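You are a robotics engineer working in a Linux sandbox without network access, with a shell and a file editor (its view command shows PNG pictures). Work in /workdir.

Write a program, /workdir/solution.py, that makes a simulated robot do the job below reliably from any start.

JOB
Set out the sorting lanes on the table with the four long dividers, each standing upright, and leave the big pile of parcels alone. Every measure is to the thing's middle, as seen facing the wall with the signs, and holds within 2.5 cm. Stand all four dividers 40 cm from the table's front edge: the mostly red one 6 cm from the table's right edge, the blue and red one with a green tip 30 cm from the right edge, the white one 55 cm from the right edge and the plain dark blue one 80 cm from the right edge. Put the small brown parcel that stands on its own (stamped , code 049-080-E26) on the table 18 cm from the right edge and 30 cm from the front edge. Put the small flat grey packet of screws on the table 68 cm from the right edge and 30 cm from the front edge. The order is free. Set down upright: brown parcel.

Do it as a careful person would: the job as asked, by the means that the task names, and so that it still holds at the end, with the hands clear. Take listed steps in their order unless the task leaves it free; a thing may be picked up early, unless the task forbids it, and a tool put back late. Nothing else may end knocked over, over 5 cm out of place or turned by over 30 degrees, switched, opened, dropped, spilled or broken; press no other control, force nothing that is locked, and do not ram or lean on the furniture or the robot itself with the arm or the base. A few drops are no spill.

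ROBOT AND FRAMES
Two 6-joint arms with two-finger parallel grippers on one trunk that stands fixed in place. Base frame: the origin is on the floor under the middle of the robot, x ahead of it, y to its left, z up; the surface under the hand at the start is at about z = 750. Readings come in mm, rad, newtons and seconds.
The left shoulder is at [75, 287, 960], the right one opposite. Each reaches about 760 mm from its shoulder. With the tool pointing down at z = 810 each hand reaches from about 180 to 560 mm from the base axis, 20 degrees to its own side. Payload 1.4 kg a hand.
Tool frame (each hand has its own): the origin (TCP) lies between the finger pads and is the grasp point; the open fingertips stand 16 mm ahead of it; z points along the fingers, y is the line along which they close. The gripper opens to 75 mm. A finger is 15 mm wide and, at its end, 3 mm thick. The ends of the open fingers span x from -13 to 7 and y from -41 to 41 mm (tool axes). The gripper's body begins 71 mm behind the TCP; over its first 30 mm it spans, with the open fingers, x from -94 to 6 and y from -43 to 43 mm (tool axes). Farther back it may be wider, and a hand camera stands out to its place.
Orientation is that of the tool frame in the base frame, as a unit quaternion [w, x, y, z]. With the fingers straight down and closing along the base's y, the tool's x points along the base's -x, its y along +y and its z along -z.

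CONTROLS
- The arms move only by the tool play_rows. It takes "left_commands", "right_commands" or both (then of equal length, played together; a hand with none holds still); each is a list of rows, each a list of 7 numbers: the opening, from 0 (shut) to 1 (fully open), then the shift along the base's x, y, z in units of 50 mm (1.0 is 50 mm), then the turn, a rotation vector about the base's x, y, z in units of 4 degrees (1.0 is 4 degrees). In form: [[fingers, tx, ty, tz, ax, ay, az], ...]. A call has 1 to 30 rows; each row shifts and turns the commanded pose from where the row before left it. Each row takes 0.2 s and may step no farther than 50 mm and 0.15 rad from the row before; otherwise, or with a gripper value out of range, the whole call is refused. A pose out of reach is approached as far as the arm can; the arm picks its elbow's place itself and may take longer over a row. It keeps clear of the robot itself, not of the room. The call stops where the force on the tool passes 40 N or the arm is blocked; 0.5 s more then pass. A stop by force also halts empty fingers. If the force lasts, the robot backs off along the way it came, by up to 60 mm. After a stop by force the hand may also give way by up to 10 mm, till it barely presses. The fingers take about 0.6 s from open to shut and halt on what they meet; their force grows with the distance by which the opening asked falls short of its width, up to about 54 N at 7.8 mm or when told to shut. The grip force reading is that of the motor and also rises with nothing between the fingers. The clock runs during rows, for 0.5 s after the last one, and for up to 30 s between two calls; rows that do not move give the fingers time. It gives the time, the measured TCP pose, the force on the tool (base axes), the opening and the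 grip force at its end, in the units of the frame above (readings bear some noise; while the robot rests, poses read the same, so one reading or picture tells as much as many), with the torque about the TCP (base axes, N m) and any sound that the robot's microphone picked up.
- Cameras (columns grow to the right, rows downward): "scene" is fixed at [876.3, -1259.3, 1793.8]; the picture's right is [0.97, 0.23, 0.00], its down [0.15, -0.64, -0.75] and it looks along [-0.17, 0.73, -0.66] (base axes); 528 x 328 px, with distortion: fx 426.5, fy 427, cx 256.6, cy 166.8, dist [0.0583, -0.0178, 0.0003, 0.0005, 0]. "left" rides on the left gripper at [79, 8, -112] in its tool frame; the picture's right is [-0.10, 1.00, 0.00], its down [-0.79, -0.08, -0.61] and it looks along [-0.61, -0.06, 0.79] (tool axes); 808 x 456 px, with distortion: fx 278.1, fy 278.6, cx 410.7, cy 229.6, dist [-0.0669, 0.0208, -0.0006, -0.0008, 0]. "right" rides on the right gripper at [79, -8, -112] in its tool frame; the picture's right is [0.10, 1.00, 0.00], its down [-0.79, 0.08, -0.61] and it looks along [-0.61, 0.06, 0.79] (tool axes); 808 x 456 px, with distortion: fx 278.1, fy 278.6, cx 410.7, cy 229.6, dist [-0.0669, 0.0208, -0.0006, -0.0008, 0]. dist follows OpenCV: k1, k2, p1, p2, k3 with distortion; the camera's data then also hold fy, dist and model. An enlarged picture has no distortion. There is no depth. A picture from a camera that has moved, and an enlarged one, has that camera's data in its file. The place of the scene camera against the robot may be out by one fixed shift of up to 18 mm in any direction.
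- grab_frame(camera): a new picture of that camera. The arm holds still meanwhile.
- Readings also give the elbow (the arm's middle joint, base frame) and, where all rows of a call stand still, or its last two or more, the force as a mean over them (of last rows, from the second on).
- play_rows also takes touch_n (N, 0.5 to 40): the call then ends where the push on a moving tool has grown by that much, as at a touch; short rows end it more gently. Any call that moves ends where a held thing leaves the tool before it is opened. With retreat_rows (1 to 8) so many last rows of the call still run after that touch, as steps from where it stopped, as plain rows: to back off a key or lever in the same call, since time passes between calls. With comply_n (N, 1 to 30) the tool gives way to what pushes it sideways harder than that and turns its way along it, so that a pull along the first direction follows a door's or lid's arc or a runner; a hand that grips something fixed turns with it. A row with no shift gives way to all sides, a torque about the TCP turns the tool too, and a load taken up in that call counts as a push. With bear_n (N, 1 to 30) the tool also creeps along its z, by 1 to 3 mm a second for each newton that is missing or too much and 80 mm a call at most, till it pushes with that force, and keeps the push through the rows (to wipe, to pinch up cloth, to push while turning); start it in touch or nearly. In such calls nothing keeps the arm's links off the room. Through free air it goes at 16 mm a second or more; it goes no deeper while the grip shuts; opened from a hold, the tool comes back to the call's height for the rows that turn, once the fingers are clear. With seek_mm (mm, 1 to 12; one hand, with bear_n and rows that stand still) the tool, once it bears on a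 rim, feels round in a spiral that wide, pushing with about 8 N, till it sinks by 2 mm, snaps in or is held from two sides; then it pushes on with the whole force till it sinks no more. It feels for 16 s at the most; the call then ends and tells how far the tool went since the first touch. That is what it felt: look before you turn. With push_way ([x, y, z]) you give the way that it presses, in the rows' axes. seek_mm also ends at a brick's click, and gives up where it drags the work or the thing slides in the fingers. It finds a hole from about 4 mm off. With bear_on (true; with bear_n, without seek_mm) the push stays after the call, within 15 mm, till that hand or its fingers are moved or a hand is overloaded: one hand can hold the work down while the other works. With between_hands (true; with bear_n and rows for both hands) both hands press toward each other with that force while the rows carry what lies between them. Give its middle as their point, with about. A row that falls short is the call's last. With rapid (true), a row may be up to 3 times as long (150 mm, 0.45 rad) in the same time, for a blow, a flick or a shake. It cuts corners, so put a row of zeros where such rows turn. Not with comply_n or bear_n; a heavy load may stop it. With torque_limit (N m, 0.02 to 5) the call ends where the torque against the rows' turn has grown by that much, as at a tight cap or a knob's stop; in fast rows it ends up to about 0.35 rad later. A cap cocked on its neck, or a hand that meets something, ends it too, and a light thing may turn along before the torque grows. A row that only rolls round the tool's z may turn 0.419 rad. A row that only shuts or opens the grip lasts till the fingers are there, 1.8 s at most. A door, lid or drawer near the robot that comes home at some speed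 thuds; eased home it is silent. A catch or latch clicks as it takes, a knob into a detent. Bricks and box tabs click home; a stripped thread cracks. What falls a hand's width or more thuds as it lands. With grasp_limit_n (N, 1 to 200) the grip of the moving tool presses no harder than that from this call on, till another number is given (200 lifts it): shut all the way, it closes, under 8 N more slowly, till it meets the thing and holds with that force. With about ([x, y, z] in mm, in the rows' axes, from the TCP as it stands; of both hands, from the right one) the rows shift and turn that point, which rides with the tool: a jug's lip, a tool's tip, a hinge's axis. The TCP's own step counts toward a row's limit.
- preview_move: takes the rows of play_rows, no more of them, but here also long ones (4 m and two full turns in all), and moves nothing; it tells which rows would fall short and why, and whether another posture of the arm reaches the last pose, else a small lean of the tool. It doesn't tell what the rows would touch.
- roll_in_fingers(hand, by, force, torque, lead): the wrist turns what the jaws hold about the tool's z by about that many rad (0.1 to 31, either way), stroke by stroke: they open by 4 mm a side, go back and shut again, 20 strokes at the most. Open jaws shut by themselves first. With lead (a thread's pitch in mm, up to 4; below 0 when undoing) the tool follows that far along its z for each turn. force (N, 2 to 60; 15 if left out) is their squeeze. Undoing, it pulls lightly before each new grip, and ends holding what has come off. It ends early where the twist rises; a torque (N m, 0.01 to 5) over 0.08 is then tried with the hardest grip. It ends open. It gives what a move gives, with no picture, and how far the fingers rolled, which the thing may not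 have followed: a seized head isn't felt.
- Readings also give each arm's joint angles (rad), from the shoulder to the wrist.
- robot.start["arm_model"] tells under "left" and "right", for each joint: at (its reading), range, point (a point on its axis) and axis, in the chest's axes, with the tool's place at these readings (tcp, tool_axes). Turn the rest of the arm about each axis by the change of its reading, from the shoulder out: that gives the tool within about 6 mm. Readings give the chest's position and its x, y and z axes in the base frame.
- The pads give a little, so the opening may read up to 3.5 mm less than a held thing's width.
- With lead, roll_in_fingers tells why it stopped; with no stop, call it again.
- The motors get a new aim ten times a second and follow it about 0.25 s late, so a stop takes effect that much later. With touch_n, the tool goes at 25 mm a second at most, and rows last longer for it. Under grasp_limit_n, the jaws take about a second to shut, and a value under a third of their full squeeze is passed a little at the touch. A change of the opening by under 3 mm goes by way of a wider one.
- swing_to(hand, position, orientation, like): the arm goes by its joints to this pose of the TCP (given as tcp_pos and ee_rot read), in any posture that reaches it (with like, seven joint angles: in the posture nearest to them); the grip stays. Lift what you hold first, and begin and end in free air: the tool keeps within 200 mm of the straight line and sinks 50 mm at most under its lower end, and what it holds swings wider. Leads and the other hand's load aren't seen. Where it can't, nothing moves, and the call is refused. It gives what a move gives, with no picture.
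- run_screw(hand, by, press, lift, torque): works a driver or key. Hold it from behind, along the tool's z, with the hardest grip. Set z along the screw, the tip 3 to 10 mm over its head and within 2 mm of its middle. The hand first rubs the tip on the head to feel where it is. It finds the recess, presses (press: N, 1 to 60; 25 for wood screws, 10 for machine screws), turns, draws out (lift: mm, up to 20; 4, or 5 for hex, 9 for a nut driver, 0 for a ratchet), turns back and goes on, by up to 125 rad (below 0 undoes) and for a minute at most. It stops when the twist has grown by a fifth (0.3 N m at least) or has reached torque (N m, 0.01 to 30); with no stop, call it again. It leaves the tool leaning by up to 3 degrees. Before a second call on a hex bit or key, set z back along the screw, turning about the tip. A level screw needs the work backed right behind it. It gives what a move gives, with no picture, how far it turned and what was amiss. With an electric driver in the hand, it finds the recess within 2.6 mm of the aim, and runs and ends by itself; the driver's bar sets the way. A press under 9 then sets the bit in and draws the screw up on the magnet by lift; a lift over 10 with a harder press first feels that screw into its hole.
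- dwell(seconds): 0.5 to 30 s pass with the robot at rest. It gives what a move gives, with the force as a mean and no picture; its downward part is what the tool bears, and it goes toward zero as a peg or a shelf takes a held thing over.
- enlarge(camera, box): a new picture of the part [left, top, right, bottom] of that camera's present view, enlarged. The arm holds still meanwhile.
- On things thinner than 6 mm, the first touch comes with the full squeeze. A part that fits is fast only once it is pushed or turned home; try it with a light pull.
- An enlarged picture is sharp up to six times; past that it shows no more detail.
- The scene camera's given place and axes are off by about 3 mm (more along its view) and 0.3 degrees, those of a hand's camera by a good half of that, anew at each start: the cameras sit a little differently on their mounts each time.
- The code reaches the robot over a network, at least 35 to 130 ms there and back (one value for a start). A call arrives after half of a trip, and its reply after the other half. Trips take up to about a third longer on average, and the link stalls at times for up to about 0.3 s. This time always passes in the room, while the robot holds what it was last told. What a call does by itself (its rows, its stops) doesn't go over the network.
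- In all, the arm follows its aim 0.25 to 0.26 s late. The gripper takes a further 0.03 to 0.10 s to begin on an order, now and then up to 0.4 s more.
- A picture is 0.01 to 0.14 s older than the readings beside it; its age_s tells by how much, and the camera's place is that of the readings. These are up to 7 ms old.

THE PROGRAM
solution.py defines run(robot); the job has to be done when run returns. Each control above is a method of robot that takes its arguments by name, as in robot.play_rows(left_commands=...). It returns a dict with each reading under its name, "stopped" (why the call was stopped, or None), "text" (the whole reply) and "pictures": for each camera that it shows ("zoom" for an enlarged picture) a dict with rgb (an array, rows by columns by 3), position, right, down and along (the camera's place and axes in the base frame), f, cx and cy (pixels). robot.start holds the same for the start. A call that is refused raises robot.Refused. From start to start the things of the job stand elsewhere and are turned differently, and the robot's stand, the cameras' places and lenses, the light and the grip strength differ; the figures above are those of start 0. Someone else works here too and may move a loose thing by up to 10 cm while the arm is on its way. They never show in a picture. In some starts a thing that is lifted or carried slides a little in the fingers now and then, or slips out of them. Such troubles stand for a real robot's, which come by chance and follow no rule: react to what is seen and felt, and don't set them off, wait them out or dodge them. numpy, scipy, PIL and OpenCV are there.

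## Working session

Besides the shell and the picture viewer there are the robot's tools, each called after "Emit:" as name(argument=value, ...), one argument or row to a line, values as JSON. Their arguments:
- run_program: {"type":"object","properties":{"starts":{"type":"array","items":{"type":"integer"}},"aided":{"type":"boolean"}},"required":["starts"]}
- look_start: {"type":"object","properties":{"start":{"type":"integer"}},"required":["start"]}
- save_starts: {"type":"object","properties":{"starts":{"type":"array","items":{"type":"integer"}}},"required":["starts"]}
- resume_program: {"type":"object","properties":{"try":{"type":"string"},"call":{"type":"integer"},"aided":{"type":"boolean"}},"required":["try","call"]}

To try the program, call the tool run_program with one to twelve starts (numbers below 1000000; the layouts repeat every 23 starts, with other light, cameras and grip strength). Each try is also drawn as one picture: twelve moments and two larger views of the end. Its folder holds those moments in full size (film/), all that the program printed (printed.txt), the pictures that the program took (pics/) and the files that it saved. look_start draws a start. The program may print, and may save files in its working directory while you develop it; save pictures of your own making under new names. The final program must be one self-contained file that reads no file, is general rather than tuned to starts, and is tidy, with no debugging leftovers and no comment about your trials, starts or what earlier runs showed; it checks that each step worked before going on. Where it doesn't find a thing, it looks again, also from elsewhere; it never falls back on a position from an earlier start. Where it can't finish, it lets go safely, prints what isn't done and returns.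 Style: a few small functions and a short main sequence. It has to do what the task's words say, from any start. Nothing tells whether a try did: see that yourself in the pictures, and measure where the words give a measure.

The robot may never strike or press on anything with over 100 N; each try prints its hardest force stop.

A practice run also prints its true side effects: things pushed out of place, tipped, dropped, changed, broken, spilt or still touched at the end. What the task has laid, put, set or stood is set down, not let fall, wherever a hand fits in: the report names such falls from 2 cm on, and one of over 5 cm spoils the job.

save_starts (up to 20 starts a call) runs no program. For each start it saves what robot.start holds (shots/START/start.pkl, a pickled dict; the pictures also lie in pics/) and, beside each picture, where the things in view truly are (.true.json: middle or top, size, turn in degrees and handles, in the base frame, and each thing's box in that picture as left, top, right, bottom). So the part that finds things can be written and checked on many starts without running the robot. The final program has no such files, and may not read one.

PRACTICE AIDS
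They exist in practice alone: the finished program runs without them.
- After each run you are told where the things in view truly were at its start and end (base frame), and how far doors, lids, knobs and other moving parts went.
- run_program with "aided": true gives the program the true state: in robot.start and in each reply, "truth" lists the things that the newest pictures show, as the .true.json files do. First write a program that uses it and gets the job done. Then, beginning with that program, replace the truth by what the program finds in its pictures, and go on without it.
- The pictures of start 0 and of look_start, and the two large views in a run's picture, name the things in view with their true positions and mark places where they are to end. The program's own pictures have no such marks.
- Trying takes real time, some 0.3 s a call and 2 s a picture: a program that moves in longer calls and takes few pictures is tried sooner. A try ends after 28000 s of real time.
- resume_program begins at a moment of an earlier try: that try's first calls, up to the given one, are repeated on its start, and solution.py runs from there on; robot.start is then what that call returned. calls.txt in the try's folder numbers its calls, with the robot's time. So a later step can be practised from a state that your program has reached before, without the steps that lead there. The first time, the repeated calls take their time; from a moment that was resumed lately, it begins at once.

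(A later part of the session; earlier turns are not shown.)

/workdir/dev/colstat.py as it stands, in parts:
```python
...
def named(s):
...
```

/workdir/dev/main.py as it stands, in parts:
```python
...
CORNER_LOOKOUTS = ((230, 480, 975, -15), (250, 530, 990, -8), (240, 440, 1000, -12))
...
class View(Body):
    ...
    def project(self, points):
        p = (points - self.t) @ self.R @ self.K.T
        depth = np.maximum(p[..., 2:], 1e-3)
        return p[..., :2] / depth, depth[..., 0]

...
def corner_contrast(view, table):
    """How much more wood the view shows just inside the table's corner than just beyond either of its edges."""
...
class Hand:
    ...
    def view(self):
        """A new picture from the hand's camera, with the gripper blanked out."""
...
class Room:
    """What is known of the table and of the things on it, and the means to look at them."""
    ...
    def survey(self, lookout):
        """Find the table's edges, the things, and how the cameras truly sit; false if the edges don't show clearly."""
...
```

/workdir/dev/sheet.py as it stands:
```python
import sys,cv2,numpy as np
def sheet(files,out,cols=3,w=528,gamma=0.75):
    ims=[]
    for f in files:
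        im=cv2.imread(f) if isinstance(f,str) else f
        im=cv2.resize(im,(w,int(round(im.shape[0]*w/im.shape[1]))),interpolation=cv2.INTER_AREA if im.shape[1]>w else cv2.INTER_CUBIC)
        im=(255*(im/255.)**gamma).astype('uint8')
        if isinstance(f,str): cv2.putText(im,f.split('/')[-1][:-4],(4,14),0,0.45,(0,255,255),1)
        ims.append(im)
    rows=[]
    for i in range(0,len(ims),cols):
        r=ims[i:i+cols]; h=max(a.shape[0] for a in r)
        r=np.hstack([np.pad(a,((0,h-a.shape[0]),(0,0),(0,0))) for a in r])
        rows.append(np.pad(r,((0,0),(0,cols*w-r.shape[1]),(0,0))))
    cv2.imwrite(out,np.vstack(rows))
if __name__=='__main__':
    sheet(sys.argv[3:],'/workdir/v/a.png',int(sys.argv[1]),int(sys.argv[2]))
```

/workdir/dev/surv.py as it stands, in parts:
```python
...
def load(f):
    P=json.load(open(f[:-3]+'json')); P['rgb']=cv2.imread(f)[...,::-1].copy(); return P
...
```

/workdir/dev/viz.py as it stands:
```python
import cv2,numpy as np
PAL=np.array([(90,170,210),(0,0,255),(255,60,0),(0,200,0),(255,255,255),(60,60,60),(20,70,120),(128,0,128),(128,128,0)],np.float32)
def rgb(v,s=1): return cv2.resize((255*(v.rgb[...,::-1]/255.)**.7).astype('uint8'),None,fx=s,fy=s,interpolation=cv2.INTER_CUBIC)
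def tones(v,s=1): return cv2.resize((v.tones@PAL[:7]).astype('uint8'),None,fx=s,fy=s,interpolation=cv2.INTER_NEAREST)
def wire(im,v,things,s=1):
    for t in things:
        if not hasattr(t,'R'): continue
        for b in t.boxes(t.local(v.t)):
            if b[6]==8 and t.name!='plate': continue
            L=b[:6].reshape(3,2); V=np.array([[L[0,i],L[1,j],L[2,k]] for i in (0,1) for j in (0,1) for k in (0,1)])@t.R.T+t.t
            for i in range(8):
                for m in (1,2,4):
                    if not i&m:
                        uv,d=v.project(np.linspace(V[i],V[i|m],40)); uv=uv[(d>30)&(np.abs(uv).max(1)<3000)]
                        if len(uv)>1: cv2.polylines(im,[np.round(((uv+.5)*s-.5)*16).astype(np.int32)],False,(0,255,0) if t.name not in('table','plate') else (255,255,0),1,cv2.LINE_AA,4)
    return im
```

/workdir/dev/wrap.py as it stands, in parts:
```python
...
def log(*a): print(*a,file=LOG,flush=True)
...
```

```bash
cd /workdir && cat dev/wrap.py && cat dev/brief.py && ls runs | tail -15
```

```text
"""Debug wrapper: logs what the program does against the truth (aided runs only)."""
import sys,time,pickle,os,traceback; sys.path.insert(0,'/workdir/dev')
import numpy as np, cv2
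import main
from main import *
np.set_printoptions(precision=0,suppress=True,linewidth=200)
LOG=None; TRUTH={}; N=[0]
def log(*a): print(*a,file=LOG,flush=True)
_support=main.support
def _spy(views,others,thing):
    r=_support(views,others,thing); thing.share=r[1]; return r
main.support=_spy
class Proxy:
    def __init__(s,r): s.r=r; s.start=r.start; s.Refused=r.Refused; s.pics={}
    def __getattr__(s,k):
        f=getattr(s.r,k)
        def g(**kw):
            rep=f(**kw); N[0]+=1
            if k=='grab_frame':
                s.pics[kw['camera']]=rep['pictures'][kw['camera']]
                TRUTH[kw['camera']]=rep.get('truth') or []
            elif rep.get('stopped'): log('      STOP',N[0],'touch' if 'as much as was asked' in rep['stopped'] else rep['stopped'][:150])
            if k!='grab_frame':
                s.last=rep
                for l in rep['text'].split('\n'):
                    if 'sound' in l.lower() or 'heard' in l.lower(): log('      SOUND',l)
            return rep
        return g
def true(thing):
    key={'parcel':'parcel','packet':'screw packet','green-tipped divider':'green-tipped divider'}.get(thing.name,'divider')
    c=[t for T in TRUTH.values() for t in T if t['name']==key and 'centre' in t]
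    return min(c,key=lambda t:np.linalg.norm(t['centre']-thing.t)) if c else None
def desc(room,t):
    tr=true(t); s=f"{t.name[:5]} {t.t} {t.yaw:.1f} sh{getattr(t,'share',0):.2f}{'' if t.found else ' LOST'}{'' if t.upright else ' LYING'}"
    if tr: s+=f" e{t.t-room.off-tr['centre']} ey{(t.yaw-tr['yaw']-(90 if t.is_divider else 0)+90)%180-90:.1f} tilt{tr['tilt']}"
    return s
def patch(obj,name,after=None,before=None):
    f=getattr(obj,name)
    def g(*a,**k):
        if before: before(*a,**k)
        r=f(*a,**k)
        if after: after(r,*a,**k)
        return r
    setattr(obj,name,g)
def a_survey(r,room,*a):
    room.off=np.zeros(3); e=[t.t-true(t)['centre'] for t in room.things if true(t)]
    if e: room.off=np.median(e,0)*[1,1,0]
    log('survey',r,'table',room.table.t,f'{room.table.yaw:.2f}','off',room.off); [log('  ',desc(room,t)) for t in room.things]
def hd(h):
    y=heading(h.R[:,1])%180-90; return f"{h.side[0]} {np.array2string(h.t,precision=1)} y{y:.1f} w{h.width:.1f}"
def state(room):
    return dict(things=[(t.found,t.R,t.t,t.spread) for t in [room.table]+room.things],scene=(room.scene.R,room.scene.t),off=room.off,
      hands=[{k:v for k,v in vars(h).items() if k!='robot'} for h in room.hands])
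BEFORE=[None]
def b_look(room,things,*a): BEFORE[0]=state(room)
def a_look(r,room,things,*a):
    os.makedirs('looks',exist_ok=True)
    pickle.dump(dict(BEFORE[0],focus=[room.things.index(t) for t in things],pics=room.robot.pics,truth=TRUTH,after=state(room)),open(f'looks/{N[0]:03d}.pkl','wb'))
    for t,(fd,R,p,sp) in zip(room.things,BEFORE[0]['things'][1:]):
        if t not in things and np.abs(t.t-p).max()>6: log('   MOVED',p,desc(room,t))
    if len(things)==1:
        h=min(room.hands,key=lambda h:h.t[2]); log(f'  look#{N[0]}',desc(room,things[0]),'|',hd(h))
    else:
        log(f'look#{N[0]}', ' '.join(f"{t.name[:3]}{(room.goal(t)-t.t)[:2]}{'' if t.found else 'LOST'}{'' if t.upright else 'LYING'}" for t in things))
        for t in things:
            tr=true(t)
            if tr and np.abs(t.t-room.off-tr['centre']).max()>7: log('   BAD',desc(room,t))
def a_move(r,h,t,R=None,*a,**k):
    if VERBOSE and h.t[2]<870 or 'touch_n' in k: log(f'    move#{N[0]}',np.array(t),'err',h.t-t,'T' if 'touch_n' in k else '','F',np.array(h.robot.last[h.side+'_wrist_force']),f'w{h.width:.1f}')
VERBOSE=False
def run(robot,body=None):
    global LOG; LOG=open('log.txt','w'); t0=time.time()
    patch(Room,'survey',a_survey); patch(Room,'look',a_look,b_look); patch(Hand,'move',a_move)
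    patch(Hand,'jaws',lambda r,h,o,**k: o<10 and log('    jaws',o,'->',hd(h)))
    for n in ('slide','carry','lay_out','roll_up'):
        if hasattr(main,n): patch(main,n,before=lambda room,thing,*a,n=n: log(n.upper(),thing.name,'goal',room.goal(thing),*a))
    try: (body or main.run)(Proxy(robot))
    except Exception: log(traceback.format_exc()); raise
    log(f'done {time.time()-t0:.0f}s')
"""Short digest of a run's log."""
import sys,re,glob
for d in sorted(glob.glob(f'/workdir/runs/{sys.argv[1]}_start*'),key=lambda d:int(d.split('start')[-1])):
    try: L=open(d+'/log.txt').read().split('\n')
    except OSError: continue
    out=[];n=0
    for l in L:
        if re.match('SLIDE|CARRY|LAY_|ROLL_',l):
            if out: out[-1]+=f':{n}'
            out.append(l.split()[0][:2].lower()+'-'+l.split()[1][:4]);n=0
        elif l.startswith('  look'): n+=1
    if out: out[-1]+=f':{n}'
    odd=[l.strip()[:110] for l in L if re.search('MOVED|STOP|SOUND|BAD|LOST|Error|Refused',l) and 'touch' not in l]
    print(d.split('/')[-1],' '.join(out),L[-2][:20]); [print('     ',o) for o in odd[:int(sys.argv[2]) if len(sys.argv)>2 else 4]]
045_start225
045_start226
045_start228
046_start1000
046_start1001
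046_start1002
046_start1003
046_start1004
046_start1005
046_start1006
046_start1007
046_start1008
046_start1009
046_start1010
046_start1011
```

```bash
cd /workdir && cat > solution.py <<'EOF'
import sys; sys.path.insert(0,"/workdir/dev")
import wrap, main
def body(robot):
    room = main.Room(robot)
    for lookout in main.CORNER_LOOKOUTS:
        ok = room.survey(lookout)
        wrap.log("LOOKOUT", lookout, ok, [(h.side, h.t) for h in room.hands])
def run(robot):
    wrap.run(robot, body)
EOF
```

```text
(no output)
```

Emit:
run_program(
  starts=[1010,1004,1000,228],
  aided=true,
)

```text
start 1010: the program ran to its end; ended at 42 s after 27 calls; force stops 0; side effects: none; picture: runs/050_start1010/film.png
truly, at the start (base frame, mm): divider middle [695.0, -366.0, 786.0], turned -90.0 degrees; sorting table top [795.0, 0.0, 750.0], turned -90.0 degrees; parcel middle [350.0, -210.0, 790.0], turned 0.0 degrees; green-tipped divider middle [541.0, -38.0, 786.0], turned -90.0 degrees; divider middle [598.0, 191.0, 771.0], turned -63.0 degrees; screw packet middle [528.0, 289.0, 758.0], turned -171.0 degrees; divider middle [476.0, 484.0, 786.0], turned -90.0 degrees
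truly, at the end (base frame, mm): divider middle [695.0, -366.0, 786.0], turned -90.0 degrees; sorting table top [795.0, 0.0, 750.0], turned -90.0 degrees; parcel middle [350.0, -210.0, 790.0], turned 0.0 degrees; green-tipped divider middle [541.0, -38.0, 786.0], turned -90.0 degrees; divider middle [598.0, 191.0, 771.0], turned -63.0 degrees; screw packet middle [528.0, 289.0, 758.0], turned -171.0 degrees; divider middle [476.0, 484.0, 786.0], turned -90.0 degrees

start 1004: the program ran to its end; ended at 41 s after 27 calls; force stops 0; side effects: none; picture: runs/050_start1004/film.png
truly, at the start (base frame, mm): divider middle [648.0, -337.0, 786.0], turned -90.0 degrees; sorting table top [845.0, 50.0, 750.0], turned -90.0 degrees; parcel middle [400.0, -160.0, 790.0], turned 0.0 degrees; green-tipped divider middle [569.0, 6.0, 786.0], turned -90.0 degrees; divider middle [641.0, 172.0, 786.0], turned -90.0 degrees; screw packet middle [334.0, 312.0, 758.0], turned 101.0 degrees; divider middle [543.0, 419.0, 786.0], turned -90.0 degrees
truly, at the end (base frame, mm): divider middle [648.0, -337.0, 786.0], turned -90.0 degrees; sorting table top [845.0, 50.0, 750.0], turned -90.0 degrees; parcel middle [400.0, -160.0, 790.0], turned 0.0 degrees; green-tipped divider middle [569.0, 6.0, 786.0], turned -90.0 degrees; divider middle [641.0, 172.0, 786.0], turned -90.0 degrees; screw packet middle [334.0, 312.0, 758.0], turned 101.0 degrees; divider middle [543.0, 419.0, 786.0], turned -90.0 degrees

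start 1000: the program ran to its end; ended at 41 s after 27 calls; force stops 0; side effects: none; picture: runs/050_start1000/film.png
truly, at the start (base frame, mm): divider middle [613.0, -383.0, 786.0], turned -90.0 degrees; sorting table top [745.0, 50.0, 750.0], turned -90.0 degrees; parcel middle [300.0, -160.0, 790.0], turned 0.0 degrees; green-tipped divider middle [601.0, -65.0, 786.0], turned -90.0 degrees; divider middle [650.0, 213.0, 786.0], turned -90.0 degrees; screw packet middle [451.0, 308.0, 758.0], turned 26.0 degrees; divider middle [471.0, 508.0, 786.0], turned -90.0 degrees
truly, at the end (base frame, mm): divider middle [613.0, -383.0, 786.0], turned -90.0 degrees; sorting table top [745.0, 50.0, 750.0], turned -90.0 degrees; parcel middle [300.0, -160.0, 790.0], turned 0.0 degrees; green-tipped divider middle [601.0, -65.0, 786.0], turned -90.0 degrees; divider middle [650.0, 213.0, 786.0], turned -90.0 degrees; screw packet middle [451.0, 308.0, 758.0], turned 26.0 degrees; divider middle [471.0, 508.0, 786.0], turned -90.0 degrees

start 228: the program ran to its end; ended at 40 s after 27 calls; force stops 0; side effects: none; picture: runs/050_start228/film.png
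truly, at the start (base frame, mm): divider middle [695.0, -366.0, 786.0], turned -90.0 degrees; sorting table top [795.0, 0.0, 750.0], turned -90.0 degrees; parcel middle [350.0, -210.0, 790.0], turned 0.0 degrees; green-tipped divider middle [541.0, -38.0, 786.0], turned -90.0 degrees; divider middle [598.0, 191.0, 771.0], turned -63.0 degrees; screw packet middle [528.0, 289.0, 758.0], turned -171.0 degrees; divider middle [476.0, 484.0, 786.0], turned -90.0 degrees
truly, at the end (base frame, mm): divider middle [695.0, -366.0, 786.0], turned -90.0 degrees; parcel middle [350.0, -210.0, 790.0], turned 0.0 degrees; green-tipped divider middle [541.0, -38.0, 786.0], turned -90.0 degrees; divider middle [598.0, 191.0, 771.0], turned -63.0 degrees; screw packet middle [528.0, 289.0, 758.0], turned -171.0 degrees; divider middle [476.0, 484.0, 786.0], turned -90.0 degrees
```

```bash
cd /workdir && cp dev/main.py solution.py && for d in runs/050_start*; do echo == $d; cut -c1-150 $d/log.txt | grep -E "survey|LOOKOUT|LOST|STOP|Trace|Error"; done; grep -A7 survey runs/050_start1010/log.txt | cut -c1-140 | head -30
```

```text
== runs/050_start1000
survey True table [ 120. -464.  750.] 0.03 off [ 2. -3. -0.]
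LOOKOUT (230, 480, 975, -15) True [('right', array([ 268., -263., 1002.])), ('left', array([ 269.,  259., 1004.]))]
survey False table [-100. -464.  750.] -0.10 off [ 0. -5. -0.]
LOOKOUT (250, 530, 990, -8) False [('right', array([ 271., -264., 1006.])), ('left', array([ 268.,  263., 1007.]))]
survey True table [ 121. -467.  750.] 0.06 off [ 1. -5. -0.]
LOOKOUT (240, 440, 1000, -12) True [('right', array([ 268., -263., 1011.])), ('left', array([ 270.,  264., 1010.]))]
== runs/050_start1004
survey True table [ 215. -465.  750.] -0.24 off [ 0. -5. -0.]
LOOKOUT (230, 480, 975, -15) True [('right', array([ 262., -262., 1005.])), ('left', array([ 276.,  259., 1006.]))]
survey False table [ 220. -546.  750.] 0.34 off [-2. -5.  0.]
LOOKOUT (250, 530, 990, -8) False [('right', array([ 269., -260., 1008.])), ('left', array([ 269.,  266., 1007.]))]
survey True table [ 218. -468.  750.] -0.03 off [-1. -5.  0.]
LOOKOUT (240, 440, 1000, -12) True [('right', array([ 275., -266., 1011.])), ('left', array([ 265.,  262., 1004.]))]
== runs/050_start1010
survey True table [ 168. -510.  750.] 0.08 off [-2.  2. -0.]
LOOKOUT (230, 480, 975, -15) True [('right', array([ 265., -256., 1004.])), ('left', array([ 266.,  264., 1009.]))]
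survey True table [ 165. -507.  750.] -0.11 off [-4.  3. -0.]
LOOKOUT (250, 530, 990, -8) True [('right', array([ 269., -260., 1008.])), ('left', array([ 266.,  263., 1008.]))]
survey True table [ 164. -507.  750.] -0.18 off [-5.  3. -0.]
LOOKOUT (240, 440, 1000, -12) True [('right', array([ 272., -263., 1009.])), ('left', array([ 269.,  258., 1009.]))]
== runs/050_start228
survey True table [ 169. -511.  750.] 0.26 off [-2.  3. -0.]
LOOKOUT (230, 480, 975, -15) True [('right', array([ 266., -255., 1005.])), ('left', array([ 265.,  266., 1005.]))]
survey True table [ 167. -508.  750.] 0.07 off [-4.  4. -0.]
LOOKOUT (250, 530, 990, -8) True [('right', array([ 268., -261., 1006.])), ('left', array([ 264.,  264., 1008.]))]
survey True table [ 165. -509.  750.] 0.07 off [-5.  5. -0.]
LOOKOUT (240, 440, 1000, -12) True [('right', array([ 267., -261., 1011.])), ('left', array([ 269.,  262., 1009.]))]
survey True table [ 168. -510.  750.] 0.08 off [-2.  2. -0.]
   green [539. -36. 786.] -0.1 sh0.92 e[1. 1. 0.] ey-0.1 tilt0
   red d [ 692. -365.  786.] -0.1 sh0.85 e[-0. -1.  0.] ey-0.1 tilt0
   blue  [474. 486. 786.] 0.0 sh0.79 e[1. 0. 0.] ey0.0 tilt0
   white [596. 192. 769.] 5.0 sh0.91 LYING e[ 0. -1. -2.] ey-22.0 tilt90
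   parce [ 346. -209.  790.] 2.1 sh0.66 e[-2. -0. -0.] ey2.1 tilt0
   packe [524. 291. 758.] 9.4 sh0.73 e[-2.  1. -0.] ey0.4 tilt0
LOOKOUT (230, 480, 975, -15) True [('right', array([ 265., -256., 1004.])), ('left', array([ 266.,  264., 1009.]))]
survey True table [ 165. -507.  750.] -0.11 off [-4.  3. -0.]
   green [538. -35. 786.] -0.2 sh0.92 e[1. 0. 0.] ey-0.2 tilt0
   red d [ 690. -364.  786.] -0.1 sh0.84 e[-1. -1.  0.] ey-0.1 tilt0
   blue  [473. 487. 786.] -0.1 sh0.74 e[1. 1. 0.] ey-0.1 tilt0
   white [595. 192. 769.] 4.9 sh0.92 LYING e[ 1. -1. -2.] ey-22.1 tilt90
   parce [ 344. -208.  790.] 2.0 sh0.70 e[-2. -0. -0.] ey2.0 tilt0
   packe [524. 293. 758.] 9.1 sh0.74 e[-1.  1. -0.] ey0.1 tilt0
LOOKOUT (250, 530, 990, -8) True [('right', array([ 269., -260., 1008.])), ('left', array([ 266.,  263., 1008.]))]
survey True table [ 164. -507.  750.] -0.18 off [-5.  3. -0.]
   green [537. -34. 786.] -0.3 sh0.92 e[1. 0. 0.] ey-0.3 tilt0
   red d [ 689. -364.  786.] -0.2 sh0.81 e[-1. -1.  0.] ey-0.2 tilt0
   blue  [473. 488. 786.] -0.1 sh0.78 e[2. 1. 0.] ey-0.1 tilt0
   white [595. 193. 769.] 4.9 sh0.91 LYING e[ 1. -1. -2.] ey-22.1 tilt90
   parce [ 344. -207.  790.] 2.0 sh0.65 e[-1. -0. -0.] ey2.0 tilt0
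   packe [523. 293. 758.] 8.8 sh0.75 e[-1.  1. -0.] ey-0.2 tilt0
LOOKOUT (240, 440, 1000, -12) True [('right', array([ 272., -263., 1009.])), ('left', array([ 269.,  258., 1009.]))]
```

```bash
cd /workdir && ls runs/050_start1000/pics | head -40 && python3 - <<'EOF'
import cv2,glob,numpy as np
rows=[]
for s in (1000,1004):
    f=sorted(glob.glob(f'/workdir/runs/050_start{s}/pics/*right.png'))
    print(f)
    ims=[cv2.resize(cv2.imread(x),None,fx=0.66,fy=0.66) for x in f]
    rows.append(np.hstack([ims[i] for i in (1,3,5)]) if len(ims)>6 else np.hstack([ims[i] for i in (0,2,4)]))
cv2.imwrite('/workdir/v/a.png',np.vstack(rows))
EOF
```

```text
000_left.json
000_left.png
000_right.json
000_right.png
000_scene.json
000_scene.png
003_right.json
003_right.png
004_left.json
004_left.png
008_right.json
008_right.png
009_left.json
009_left.png
010_scene.json
010_scene.png
014_right.json
014_right.png
015_left.json
015_left.png
019_right.json
019_right.png
020_left.json
020_left.png
021_scene.json
021_scene.png
025_right.json
025_right.png
026_left.json
026_left.png
030_right.json
030_right.png
031_left.json
031_left.png
032_scene.json
032_scene.png
['/workdir/runs/050_start1000/pics/000_right.png', '/workdir/runs/050_start1000/pics/003_right.png', '/workdir/runs/050_start1000/pics/008_right.png', '/workdir/runs/050_start1000/pics/014_right.png', '/workdir/runs/050_start1000/pics/019_right.png', '/workdir/runs/050_start1000/pics/025_right.png', '/workdir/runs/050_start1000/pics/030_right.png']
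['/workdir/runs/050_start1004/pics/000_right.png', '/workdir/runs/050_start1004/pics/003_right.png', '/workdir/runs/050_start1004/pics/008_right.png', '/workdir/runs/050_start1004/pics/014_right.png', '/workdir/runs/050_start1004/pics/019_right.png', '/workdir/runs/050_start1004/pics/025_right.png', '/workdir/runs/050_start1004/pics/029_right.png']
```

View /workdir/v/a.png

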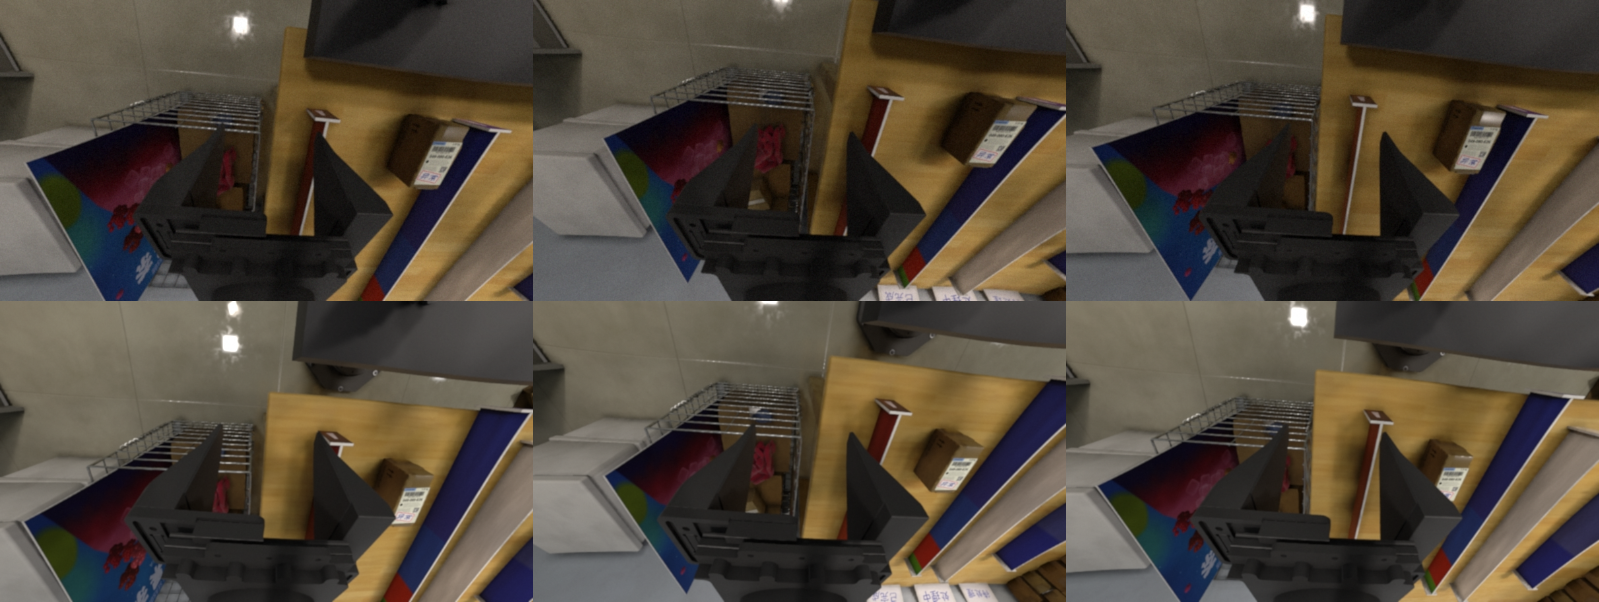

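```bash
cd /workdir && sed -i 's/^CORNER_LOOKOUTS = .*/CORNER_LOOKOUTS = ((230, 480, 975, -15), (240, 440, 1000, -12), (235, 410, 985, -18))/' dev/main.py && grep -n CORNER_LOOKOUTS dev/main.py && for d in runs/045_start*; do echo $d $(grep -m1 survey $d/log.txt | cut -c1-60); done; cat > solution.py <<'EOF'
import sys; sys.path.insert(0,"/workdir/dev")
import wrap, main
def body(robot):
    room = main.Room(robot)
    for lookout in main.CORNER_LOOKOUTS[1:]:
        ok = room.survey(lookout)
        wrap.log("LOOKOUT", lookout, ok, [(h.side, h.t) for h in room.hands])
def run(robot):
    wrap.run(robot, body)
EOF
```

```text
32:CORNER_LOOKOUTS = ((230, 480, 975, -15), (240, 440, 1000, -12), (235, 410, 985, -18))
877:        if any(room.survey(lookout) for lookout in CORNER_LOOKOUTS):
runs/045_start207 survey table [ 166. -560. 750.] 0.12 off [-4. 1. 0.]
runs/045_start209 survey table [ 119. -513. 750.] -0.05 off [-1. -5. 0.]
runs/045_start211 survey table [ 165. -564. 750.] -0.42 off [-1. -5. -0.]
runs/045_start213 survey table [ 122. -516. 750.] 0.22 off [-0. -3. -0.]
runs/045_start216 survey table [ 220. -461. 750.] 0.02 off [-2. 1. -0.]
runs/045_start217 survey table [ 167. -461. 750.] 0.01 off [-3. 0. 0.]
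runs/045_start219 survey table [ 221. -463. 750.] 0.16 off [ 0. -1. -0.]
runs/045_start220 survey table [ 224. -458. 750.] 0.07 off [2. 1. 0.]
runs/045_start221 survey table [ 172. -460. 750.] -0.05 off [4. 1. 0.]
runs/045_start225 survey table [ 221. -513. 750.] 0.12 off [ 0. -2. -0.]
runs/045_start226 survey table [ 170. -518. 750.] -0.03 off [ 1. -7. -0.]
runs/045_start228 survey table [ 168. -511. 750.] 0.24 off [-2. 3. -0.]
```

Emit:
run_program(
  starts=[207,1000,1004,209],
  aided=true,
)

```text
start 207: the program ran to its end; ended at 24 s after 18 calls; force stops 0; side effects: none; picture: runs/051_start207/film.png
truly, at the start (base frame, mm): divider middle [685.0, -332.0, 786.0], turned -90.0 degrees; sorting table top [795.0, -50.0, 750.0], turned -90.0 degrees; parcel middle [350.0, -260.0, 790.0], turned 0.0 degrees; green-tipped divider middle [632.0, -135.0, 786.0], turned -90.0 degrees; divider middle [633.0, 59.0, 786.0], turned -90.0 degrees; screw packet middle [311.0, 254.0, 758.0], turned -10.0 degrees; divider middle [658.0, 401.0, 786.0], turned -90.0 degrees
truly, at the end (base frame, mm): divider middle [685.0, -332.0, 786.0], turned -90.0 degrees; parcel middle [350.0, -260.0, 790.0], turned 0.0 degrees; green-tipped divider middle [632.0, -135.0, 786.0], turned -90.0 degrees; divider middle [633.0, 59.0, 786.0], turned -90.0 degrees; screw packet middle [311.0, 254.0, 758.0], turned -10.0 degrees; divider middle [658.0, 401.0, 786.0], turned -90.0 degrees

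start 1000: the program ran to its end; ended at 25 s after 18 calls; force stops 0; side effects: none; picture: runs/051_start1000/film.png
truly, at the start (base frame, mm): divider middle [613.0, -383.0, 786.0], turned -90.0 degrees; sorting table top [745.0, 50.0, 750.0], turned -90.0 degrees; parcel middle [300.0, -160.0, 790.0], turned 0.0 degrees; green-tipped divider middle [601.0, -65.0, 786.0], turned -90.0 degrees; divider middle [650.0, 213.0, 786.0], turned -90.0 degrees; screw packet middle [451.0, 308.0, 758.0], turned 26.0 degrees; divider middle [471.0, 508.0, 786.0], turned -90.0 degrees
truly, at the end (base frame, mm): divider middle [613.0, -383.0, 786.0], turned -90.0 degrees; sorting table top [745.0, 50.0, 750.0], turned -90.0 degrees; parcel middle [300.0, -160.0, 790.0], turned 0.0 degrees; green-tipped divider middle [601.0, -65.0, 786.0], turned -90.0 degrees; divider middle [650.0, 213.0, 786.0], turned -90.0 degrees; screw packet middle [451.0, 308.0, 758.0], turned 26.0 degrees; divider middle [471.0, 508.0, 786.0], turned -90.0 degrees

start 1004: the program ran to its end; ended at 25 s after 18 calls; force stops 0; side effects: none; picture: runs/051_start1004/film.png
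truly, at the start (base frame, mm): divider middle [648.0, -337.0, 786.0], turned -90.0 degrees; sorting table top [845.0, 50.0, 750.0], turned -90.0 degrees; parcel middle [400.0, -160.0, 790.0], turned 0.0 degrees; green-tipped divider middle [569.0, 6.0, 786.0], turned -90.0 degrees; divider middle [641.0, 172.0, 786.0], turned -90.0 degrees; screw packet middle [334.0, 312.0, 758.0], turned 101.0 degrees; divider middle [543.0, 419.0, 786.0], turned -90.0 degrees
truly, at the end (base frame, mm): divider middle [648.0, -337.0, 786.0], turned -90.0 degrees; sorting table top [845.0, 50.0, 750.0], turned -90.0 degrees; parcel middle [400.0, -160.0, 790.0], turned 0.0 degrees; green-tipped divider middle [569.0, 6.0, 786.0], turned -90.0 degrees; divider middle [641.0, 172.0, 786.0], turned -90.0 degrees; screw packet middle [334.0, 312.0, 758.0], turned 101.0 degrees; divider middle [543.0, 419.0, 786.0], turned -90.0 degrees

start 209: the program ran to its end; ended at 26 s after 18 calls; force stops 0; side effects: none; picture: runs/051_start209/film.png
truly, at the start (base frame, mm): divider middle [625.0, -279.0, 786.0], turned -90.0 degrees; sorting table top [745.0, 0.0, 750.0], turned -90.0 degrees; parcel middle [300.0, -210.0, 790.0], turned 0.0 degrees; green-tipped divider middle [534.0, -4.0, 786.0], turned -90.0 degrees; divider middle [537.0, 72.0, 786.0], turned -90.0 degrees; screw packet middle [385.0, 236.0, 758.0], turned 82.0 degrees; divider middle [566.0, 392.0, 786.0], turned -90.0 degrees
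truly, at the end (base frame, mm): divider middle [625.0, -279.0, 786.0], turned -90.0 degrees; sorting table top [745.0, 0.0, 750.0], turned -90.0 degrees; parcel middle [300.0, -210.0, 790.0], turned 0.0 degrees; green-tipped divider middle [534.0, -4.0, 786.0], turned -90.0 degrees; divider middle [537.0, 72.0, 786.0], turned -90.0 degrees; screw packet middle [385.0, 236.0, 758.0], turned 82.0 degrees; divider middle [566.0, 392.0, 786.0], turned -90.0 degrees
```

```bash
cd /workdir && cp dev/main.py solution.py && for d in runs/051_start*; do echo == $d; cut -c1-150 $d/log.txt | grep -E "survey|LOST|STOP|Trace|Error"; done
```

```text
== runs/051_start1000
survey True table [ 123. -465.  750.] 0.25 off [ 2. -3. -0.]
survey False table [ 119. -466.  750.] -0.01 off [ 1. -4.  0.]
== runs/051_start1004
survey True table [ 217. -466.  750.] -0.13 off [ 1. -4. -0.]
survey True table [ 219. -467.  750.] 0.05 off [ 0. -4.  0.]
== runs/051_start207
survey True table [ 166. -559.  750.] 0.09 off [-4.  1.  0.]
survey True table [ 166. -561.  750.] 0.14 off [-5.  1.  0.]
== runs/051_start209
survey True table [ 119. -513.  750.] -0.04 off [-1. -4.  0.]
survey True table [ 118. -513.  750.] 0.00 off [-1. -4.  0.]
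```

```bash
cd /workdir && sed -i 's/^CORNER_LOOKOUTS = .*/CORNER_LOOKOUTS = ((230, 480, 975, -15), (240, 440, 1000, -12), (225, 465, 1010, -20))/' dev/main.py && cat > solution.py <<'EOF'
import sys; sys.path.insert(0,"/workdir/dev")
import wrap, main
def body(robot):
    room = main.Room(robot)
    for lookout in main.CORNER_LOOKOUTS[2:]:
        ok = room.survey(lookout)
        wrap.log("LOOKOUT", lookout, ok, [(h.side, h.t) for h in room.hands])
def run(robot):
    wrap.run(robot, body)
EOF
```

```text
(no output)
```

Emit:
run_program(
  starts=[207,1000,1004,209],
  aided=true,
)

```text
start 207: the program ran to its end; ended at 7 s after 9 calls; force stops 0; side effects: none; picture: runs/052_start207/film.png
truly, at the start (base frame, mm): divider middle [685.0, -332.0, 786.0], turned -90.0 degrees; sorting table top [795.0, -50.0, 750.0], turned -90.0 degrees; parcel middle [350.0, -260.0, 790.0], turned 0.0 degrees; green-tipped divider middle [632.0, -135.0, 786.0], turned -90.0 degrees; divider middle [633.0, 59.0, 786.0], turned -90.0 degrees; screw packet middle [311.0, 254.0, 758.0], turned -10.0 degrees; divider middle [658.0, 401.0, 786.0], turned -90.0 degrees
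truly, at the end (base frame, mm): divider middle [685.0, -332.0, 786.0], turned -90.0 degrees; sorting table top [795.0, -50.0, 750.0], turned -90.0 degrees; parcel middle [350.0, -260.0, 790.0], turned 0.0 degrees; green-tipped divider middle [632.0, -135.0, 786.0], turned -90.0 degrees; divider middle [633.0, 59.0, 786.0], turned -90.0 degrees; screw packet middle [311.0, 254.0, 758.0], turned -10.0 degrees; divider middle [658.0, 401.0, 786.0], turned -90.0 degrees

start 1000: the program ran to its end; ended at 6 s after 9 calls; force stops 0; side effects: none; picture: runs/052_start1000/film.png
truly, at the start (base frame, mm): divider middle [613.0, -383.0, 786.0], turned -90.0 degrees; sorting table top [745.0, 50.0, 750.0], turned -90.0 degrees; parcel middle [300.0, -160.0, 790.0], turned 0.0 degrees; green-tipped divider middle [601.0, -65.0, 786.0], turned -90.0 degrees; divider middle [650.0, 213.0, 786.0], turned -90.0 degrees; screw packet middle [451.0, 308.0, 758.0], turned 26.0 degrees; divider middle [471.0, 508.0, 786.0], turned -90.0 degrees
truly, at the end (base frame, mm): divider middle [613.0, -383.0, 786.0], turned -90.0 degrees; sorting table top [745.0, 50.0, 750.0], turned -90.0 degrees; parcel middle [300.0, -160.0, 790.0], turned 0.0 degrees; green-tipped divider middle [601.0, -65.0, 786.0], turned -90.0 degrees; divider middle [650.0, 213.0, 786.0], turned -90.0 degrees; screw packet middle [451.0, 308.0, 758.0], turned 26.0 degrees; divider middle [471.0, 508.0, 786.0], turned -90.0 degrees

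start 1004: the program ran to its end; ended at 8 s after 9 calls; force stops 0; side effects: none; picture: runs/052_start1004/film.png
truly, at the start (base frame, mm): divider middle [648.0, -337.0, 786.0], turned -90.0 degrees; sorting table top [845.0, 50.0, 750.0], turned -90.0 degrees; parcel middle [400.0, -160.0, 790.0], turned 0.0 degrees; green-tipped divider middle [569.0, 6.0, 786.0], turned -90.0 degrees; divider middle [641.0, 172.0, 786.0], turned -90.0 degrees; screw packet middle [334.0, 312.0, 758.0], turned 101.0 degrees; divider middle [543.0, 419.0, 786.0], turned -90.0 degrees
truly, at the end (base frame, mm): divider middle [648.0, -337.0, 786.0], turned -90.0 degrees; sorting table top [845.0, 50.0, 750.0], turned -90.0 degrees; parcel middle [400.0, -160.0, 790.0], turned 0.0 degrees; green-tipped divider middle [569.0, 6.0, 786.0], turned -90.0 degrees; divider middle [641.0, 172.0, 786.0], turned -90.0 degrees; screw packet middle [334.0, 312.0, 758.0], turned 101.0 degrees; divider middle [543.0, 419.0, 786.0], turned -90.0 degrees

start 209: the program ran to its end; ended at 7 s after 9 calls; force stops 0; side effects: none; picture: runs/052_start209/film.png
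truly, at the start (base frame, mm): divider middle [625.0, -279.0, 786.0], turned -90.0 degrees; sorting table top [745.0, 0.0, 750.0], turned -90.0 degrees; parcel middle [300.0, -210.0, 790.0], turned 0.0 degrees; green-tipped divider middle [534.0, -4.0, 786.0], turned -90.0 degrees; divider middle [537.0, 72.0, 786.0], turned -90.0 degrees; screw packet middle [385.0, 236.0, 758.0], turned 82.0 degrees; divider middle [566.0, 392.0, 786.0], turned -90.0 degrees
truly, at the end (base frame, mm): divider middle [625.0, -279.0, 786.0], turned -90.0 degrees; sorting table top [745.0, 0.0, 750.0], turned -90.0 degrees; parcel middle [300.0, -210.0, 790.0], turned 0.0 degrees; green-tipped divider middle [534.0, -4.0, 786.0], turned -90.0 degrees; divider middle [537.0, 72.0, 786.0], turned -90.0 degrees; screw packet middle [385.0, 236.0, 758.0], turned 82.0 degrees; divider middle [566.0, 392.0, 786.0], turned -90.0 degrees
```

```bash
cd /workdir && cp dev/main.py solution.py && for d in runs/052_start*; do echo == $d; cut -c1-150 $d/log.txt | grep -E "survey|LOST|STOP|Trace|Error"; done
```

```text
== runs/052_start1000
survey False table [-100. -467.  750.] 0.34 off [ 1. -2.  0.]
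   packe [ 99. 606. 758.] -80.4 sh0.30 LOST e[-354.  299.   -0.] ey73.6 tilt0
== runs/052_start1004
survey True table [ 217. -463.  750.] -0.05 off [ 0. -4. -0.]
== runs/052_start207
survey True table [ 166. -560.  750.] 0.10 off [-4.  1.  0.]
== runs/052_start209
survey False table [-100. -512.  750.] 0.05 off [-1. -3.  0.]
```

```bash
cd /workdir && cat dev/t32.py; cat dev/surv.py | head -40; python3 - <<'EOF'
import cv2,glob,numpy as np
rows=[]
for s in (1000,209):
    r=sorted(glob.glob(f'/workdir/runs/052_start{s}/pics/*right.png'))[1]
    l=sorted(glob.glob(f'/workdir/runs/052_start{s}/pics/*left.png'))[1]
    rows.append(np.hstack([cv2.imread(r),cv2.imread(l)]))
cv2.imwrite('/workdir/v/a.png',np.vstack(rows))
EOF
```

```text
"""Replay all stored surveys: table error, things found, and edge counts for right and wrong corners."""
import sys; sys.path.insert(0,'/workdir/dev')
from surv import *
from colstat import named
from multiprocessing import Pool
cv2.setNumThreads(1)
def counts(views,room): return ' %.2f'%corner_contrast(views[0],room.table)
def one(d):
    n=int(d.split('start')[1]); V=[]; f0=main.fit
    def fit(views,*a): V[:]=views; return f0(views,*a)
    main.fit=fit
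    try: room,S=survey(d)
    except Exception as e: return f'{d} {e!r}'[:100]
    finally: main.fit=f0
    c=np.array(named(n%23)['parcel']['centre'][:2])-[180,300]; o=named(n%23)
    e=[np.abs(room.table.local(t.t)[:2]-(o[k]['centre'][:2]-c)).max() if t.found else 999 for t,k in zip(room.things,('green','red','blue','white','parcel','packet'))]
    line=f"{n}:{counts(V,room)}"; W=[]
    R,t=room.table.R,room.table.t
    for off in ((0,-170),(0,-100),(0,90),(-80,0),(80,0)):
        room.table.put(R,t+(*off,0)); f0(V,room.known(),[room.table],COARSE)
        if np.abs(room.table.t-t).max()>15: W.append(float(counts(V,room)))
    return line+f'/{max(W):.2f}'
if __name__=='__main__':
    D={}
    for f in sorted(glob.glob('runs/0[34]*/pics/003_right.png')): D[int(f.split('start')[1].split('/')[0])]=f.split('/pics')[0]
    for l in Pool(2).imap(one,[D[k] for k in sorted(D)]): print(l,end=' | ',flush=True)
"""Replay a survey from a try's pictures."""
import sys,json,glob; sys.path.insert(0,'/workdir/dev')
import main
from main import *
from viz import *
from sheet import sheet
np.set_printoptions(precision=0,suppress=True,linewidth=200)
def load(f):
    P=json.load(open(f[:-3]+'json')); P['rgb']=cv2.imread(f)[...,::-1].copy(); return P
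class Fake:
    def __init__(s,d):
        s.files=[f for f in sorted(glob.glob(d+'/pics/*.png')) if '/000_' not in f]; s.pose={}
        s.start={f'{k}_{n}':v for k in('left','right') for n,v in dict(width=75,ee_rot=[1,0,0,0],tcp_pos=[0,0,0]).items()}
    def grab_frame(s,camera):
        f=s.files.pop(0); assert camera in f,(f,camera); return dict(pictures={camera:load(f)})
    def peek(s,camera): return load(next(f for f in s.files if camera in f))
MOUNT={'right':([79,-8,-112],[[.10,1,0],[-.79,.08,-.61],[-.61,.06,.79]]),'left':([79,8,-112],[[-.10,1,0],[-.79,-.08,-.61],[-.61,-.06,.79]])}
def perch(h,*a):
    P=h.robot.peek(h.side); p,A=MOUNT[h.side]; C=np.array([P['right'],P['down'],P['along']]).T
    h.R=Rotation.from_matrix(C@np.array(A)).as_matrix(); h.t=np.array(P['position'])-h.R@p
Hand.perch=perch
def survey(d):
    room=Room(Fake(d)); S={}; f0=main.table_corner
    def tc(views,known): S['views']=views; S['corner']=f0(views,known); return S['corner']
    main.table_corner=tc
    try: room.survey(())
    finally: main.table_corner=f0
    return room,S
if __name__=='__main__':
    room,S=survey(sys.argv[1]); print(S['corner'],room.table.t,room.table.yaw)
    for t in room.things: print(t.name,t.found,t.t,'%.1f'%t.yaw,t.upright)
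    ims=[]
    for v in S['views']:
        ims+=[wire(rgb(v),v,room.known()),cv2.cvtColor((255*(v.tones[...,WOOD]+v.tones[...,BROWN])).astype('uint8'),cv2.COLOR_GRAY2BGR)]
    sheet(ims,'v/a.png',2,808,1)
```

View /workdir/v/a.png

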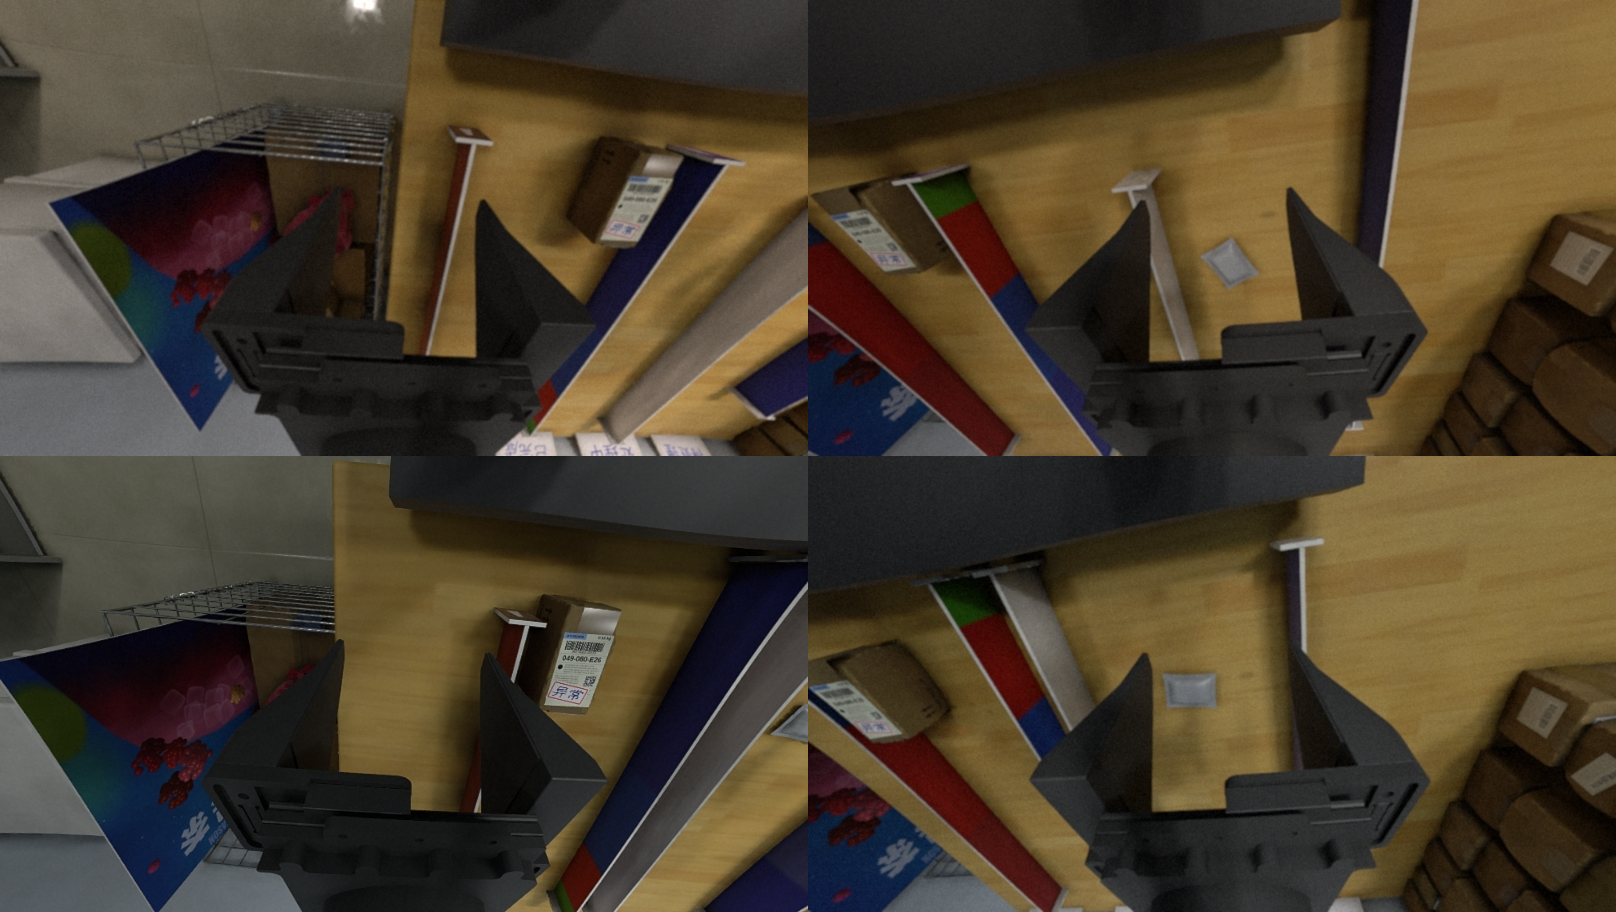

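```bash
cd /workdir && cat > dev/t33.py <<'EOF'
import sys; sys.path.insert(0,'/workdir/dev')
from surv import *
from colstat import named
from multiprocessing import Pool
cv2.setNumThreads(1)
def one(d):
    n=int(d.split('start')[1])
    P=json.load(open(d+'/pics/003_right.json'))
    room,S=survey(d); v=S['views'][0]
    return f"{d[5:]} pos{np.array(P['position'])} along{np.degrees(np.arctan2(P['along'][0],-P['along'][2])):.1f} true{np.degrees(np.arctan2(v.R[0,2],-v.R[2,2])):.1f} table{room.table.t[:2]} px{v.project(room.table.t)[0]} c{corner_contrast(v,room.table):.2f}"
if __name__=='__main__':
    D={}
    for f in sorted(glob.glob('runs/0[34]*/pics/003_right.png')):
        n=int(f.split('start')[1].split('/')[0])
        if named(n%23)['parcel']['centre'][0]<310: D[n]=f.split('/pics')[0]
    L=[D[k] for k in sorted(D)]+['runs/051_start1000','runs/051_start209','runs/052_start1000','runs/052_start209','runs/052_start207']
    for l in Pool(2).imap(one,L): print(l,flush=True)
EOF
python3 dev/t33.py; cat runs/052_start1000/calls.txt | head -5
```

```text
037_start2 pos[ 180.2 -486.8 1103.2] along23.0 true21.8 table[ 118.66 -515.78] px[391.7   47.92] c0.94
037_start6 pos[ 181.8 -489.4 1104.2] along23.1 true27.0 table[ 123.56 -516.35] px[392.66  23.72] c0.95
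034_start11 pos[ 182.6 -485.6 1102.7] along23.4 true24.9 table[ 117.88 -463.48] px[429.61  33.13] c0.97
035_start20 pos[ 184.6 -488.9 1102.8] along22.8 true20.9 table[ 113.08 -560.38] px[325.41  35.36] c0.91
045_start209 pos[ 179.6 -486.2 1103.6] along23.3 true22.1 table[ 118.72 -513.08] px[393.44  47.9 ] c0.94
045_start213 pos[ 182.1 -488.3 1104.1] along23.5 true27.3 table[ 121.98 -515.71] px[393.34  21.91] c0.93
046_start1000 pos[ 183.  -489.6 1105.9] along23.5 true25.2 table[ 121.38 -464.85] px[433.5   36.01] c0.96
046_start1009 pos[ 184.4 -487.4 1099.8] along22.1 true20.3 table[ 117.08 -559.11] px[324.77  40.77] c0.90
051_start1000 pos[ 185.4 -450.6 1126.9] along26.9 true28.5 table[ 121.27 -465.14] px[398.11   7.95] c0.96
051_start209 pos[ 183.  -447.  1124.9] along26.2 true25.1 table[ 119.02 -512.52] px[362.42  24.  ] c0.93
052_start1000 pos[ 187.2 -464.6 1132.2] along29.5 true31.0 table[-100.08 -467.18] px[ 451.94 -470.92] c0.00
052_start209 pos[ 200.9 -404.8 1122.6] along26.4 true25.9 table[ -99.94 -512.44] px[ 312.49 -380.23] c0.00
052_start207 pos[ 166.6 -485.3 1137.5] along31.6 true32.3 table[ 166.32 -560.14] px[327.93  41.41] c0.91
1 1.0 s play_rows
2 2.8 s play_rows
3 2.8 s grab_frame
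4 3.0 s grab_frame
5 4.7 s play_rows
```

```bash
cd /workdir && cat > solution.py <<'EOF'
import sys; sys.path.insert(0,"/workdir/dev")
import wrap, main, numpy as np
def body(robot):
    room = main.Room(robot)
    cc = main.corner_contrast
    def spy(view, table):
        c = cc(view, table)
        wrap.log("CORNER", view.t, "along %.1f" % np.degrees(np.arctan2(view.R[0,2], -view.R[2,2])), view.project(table.t)[0], "%.2f" % c)
        return c
    main.corner_contrast = spy
    for lookout in ((230, 470, 950, -22), (210, 490, 960, -18), (250, 460, 940, -25), (220, 450, 960, -20)):
        wrap.log("LOOKOUT", lookout)
        room.survey(lookout)
def run(robot):
    wrap.run(robot, body)
EOF
```

```text
(no output)
```

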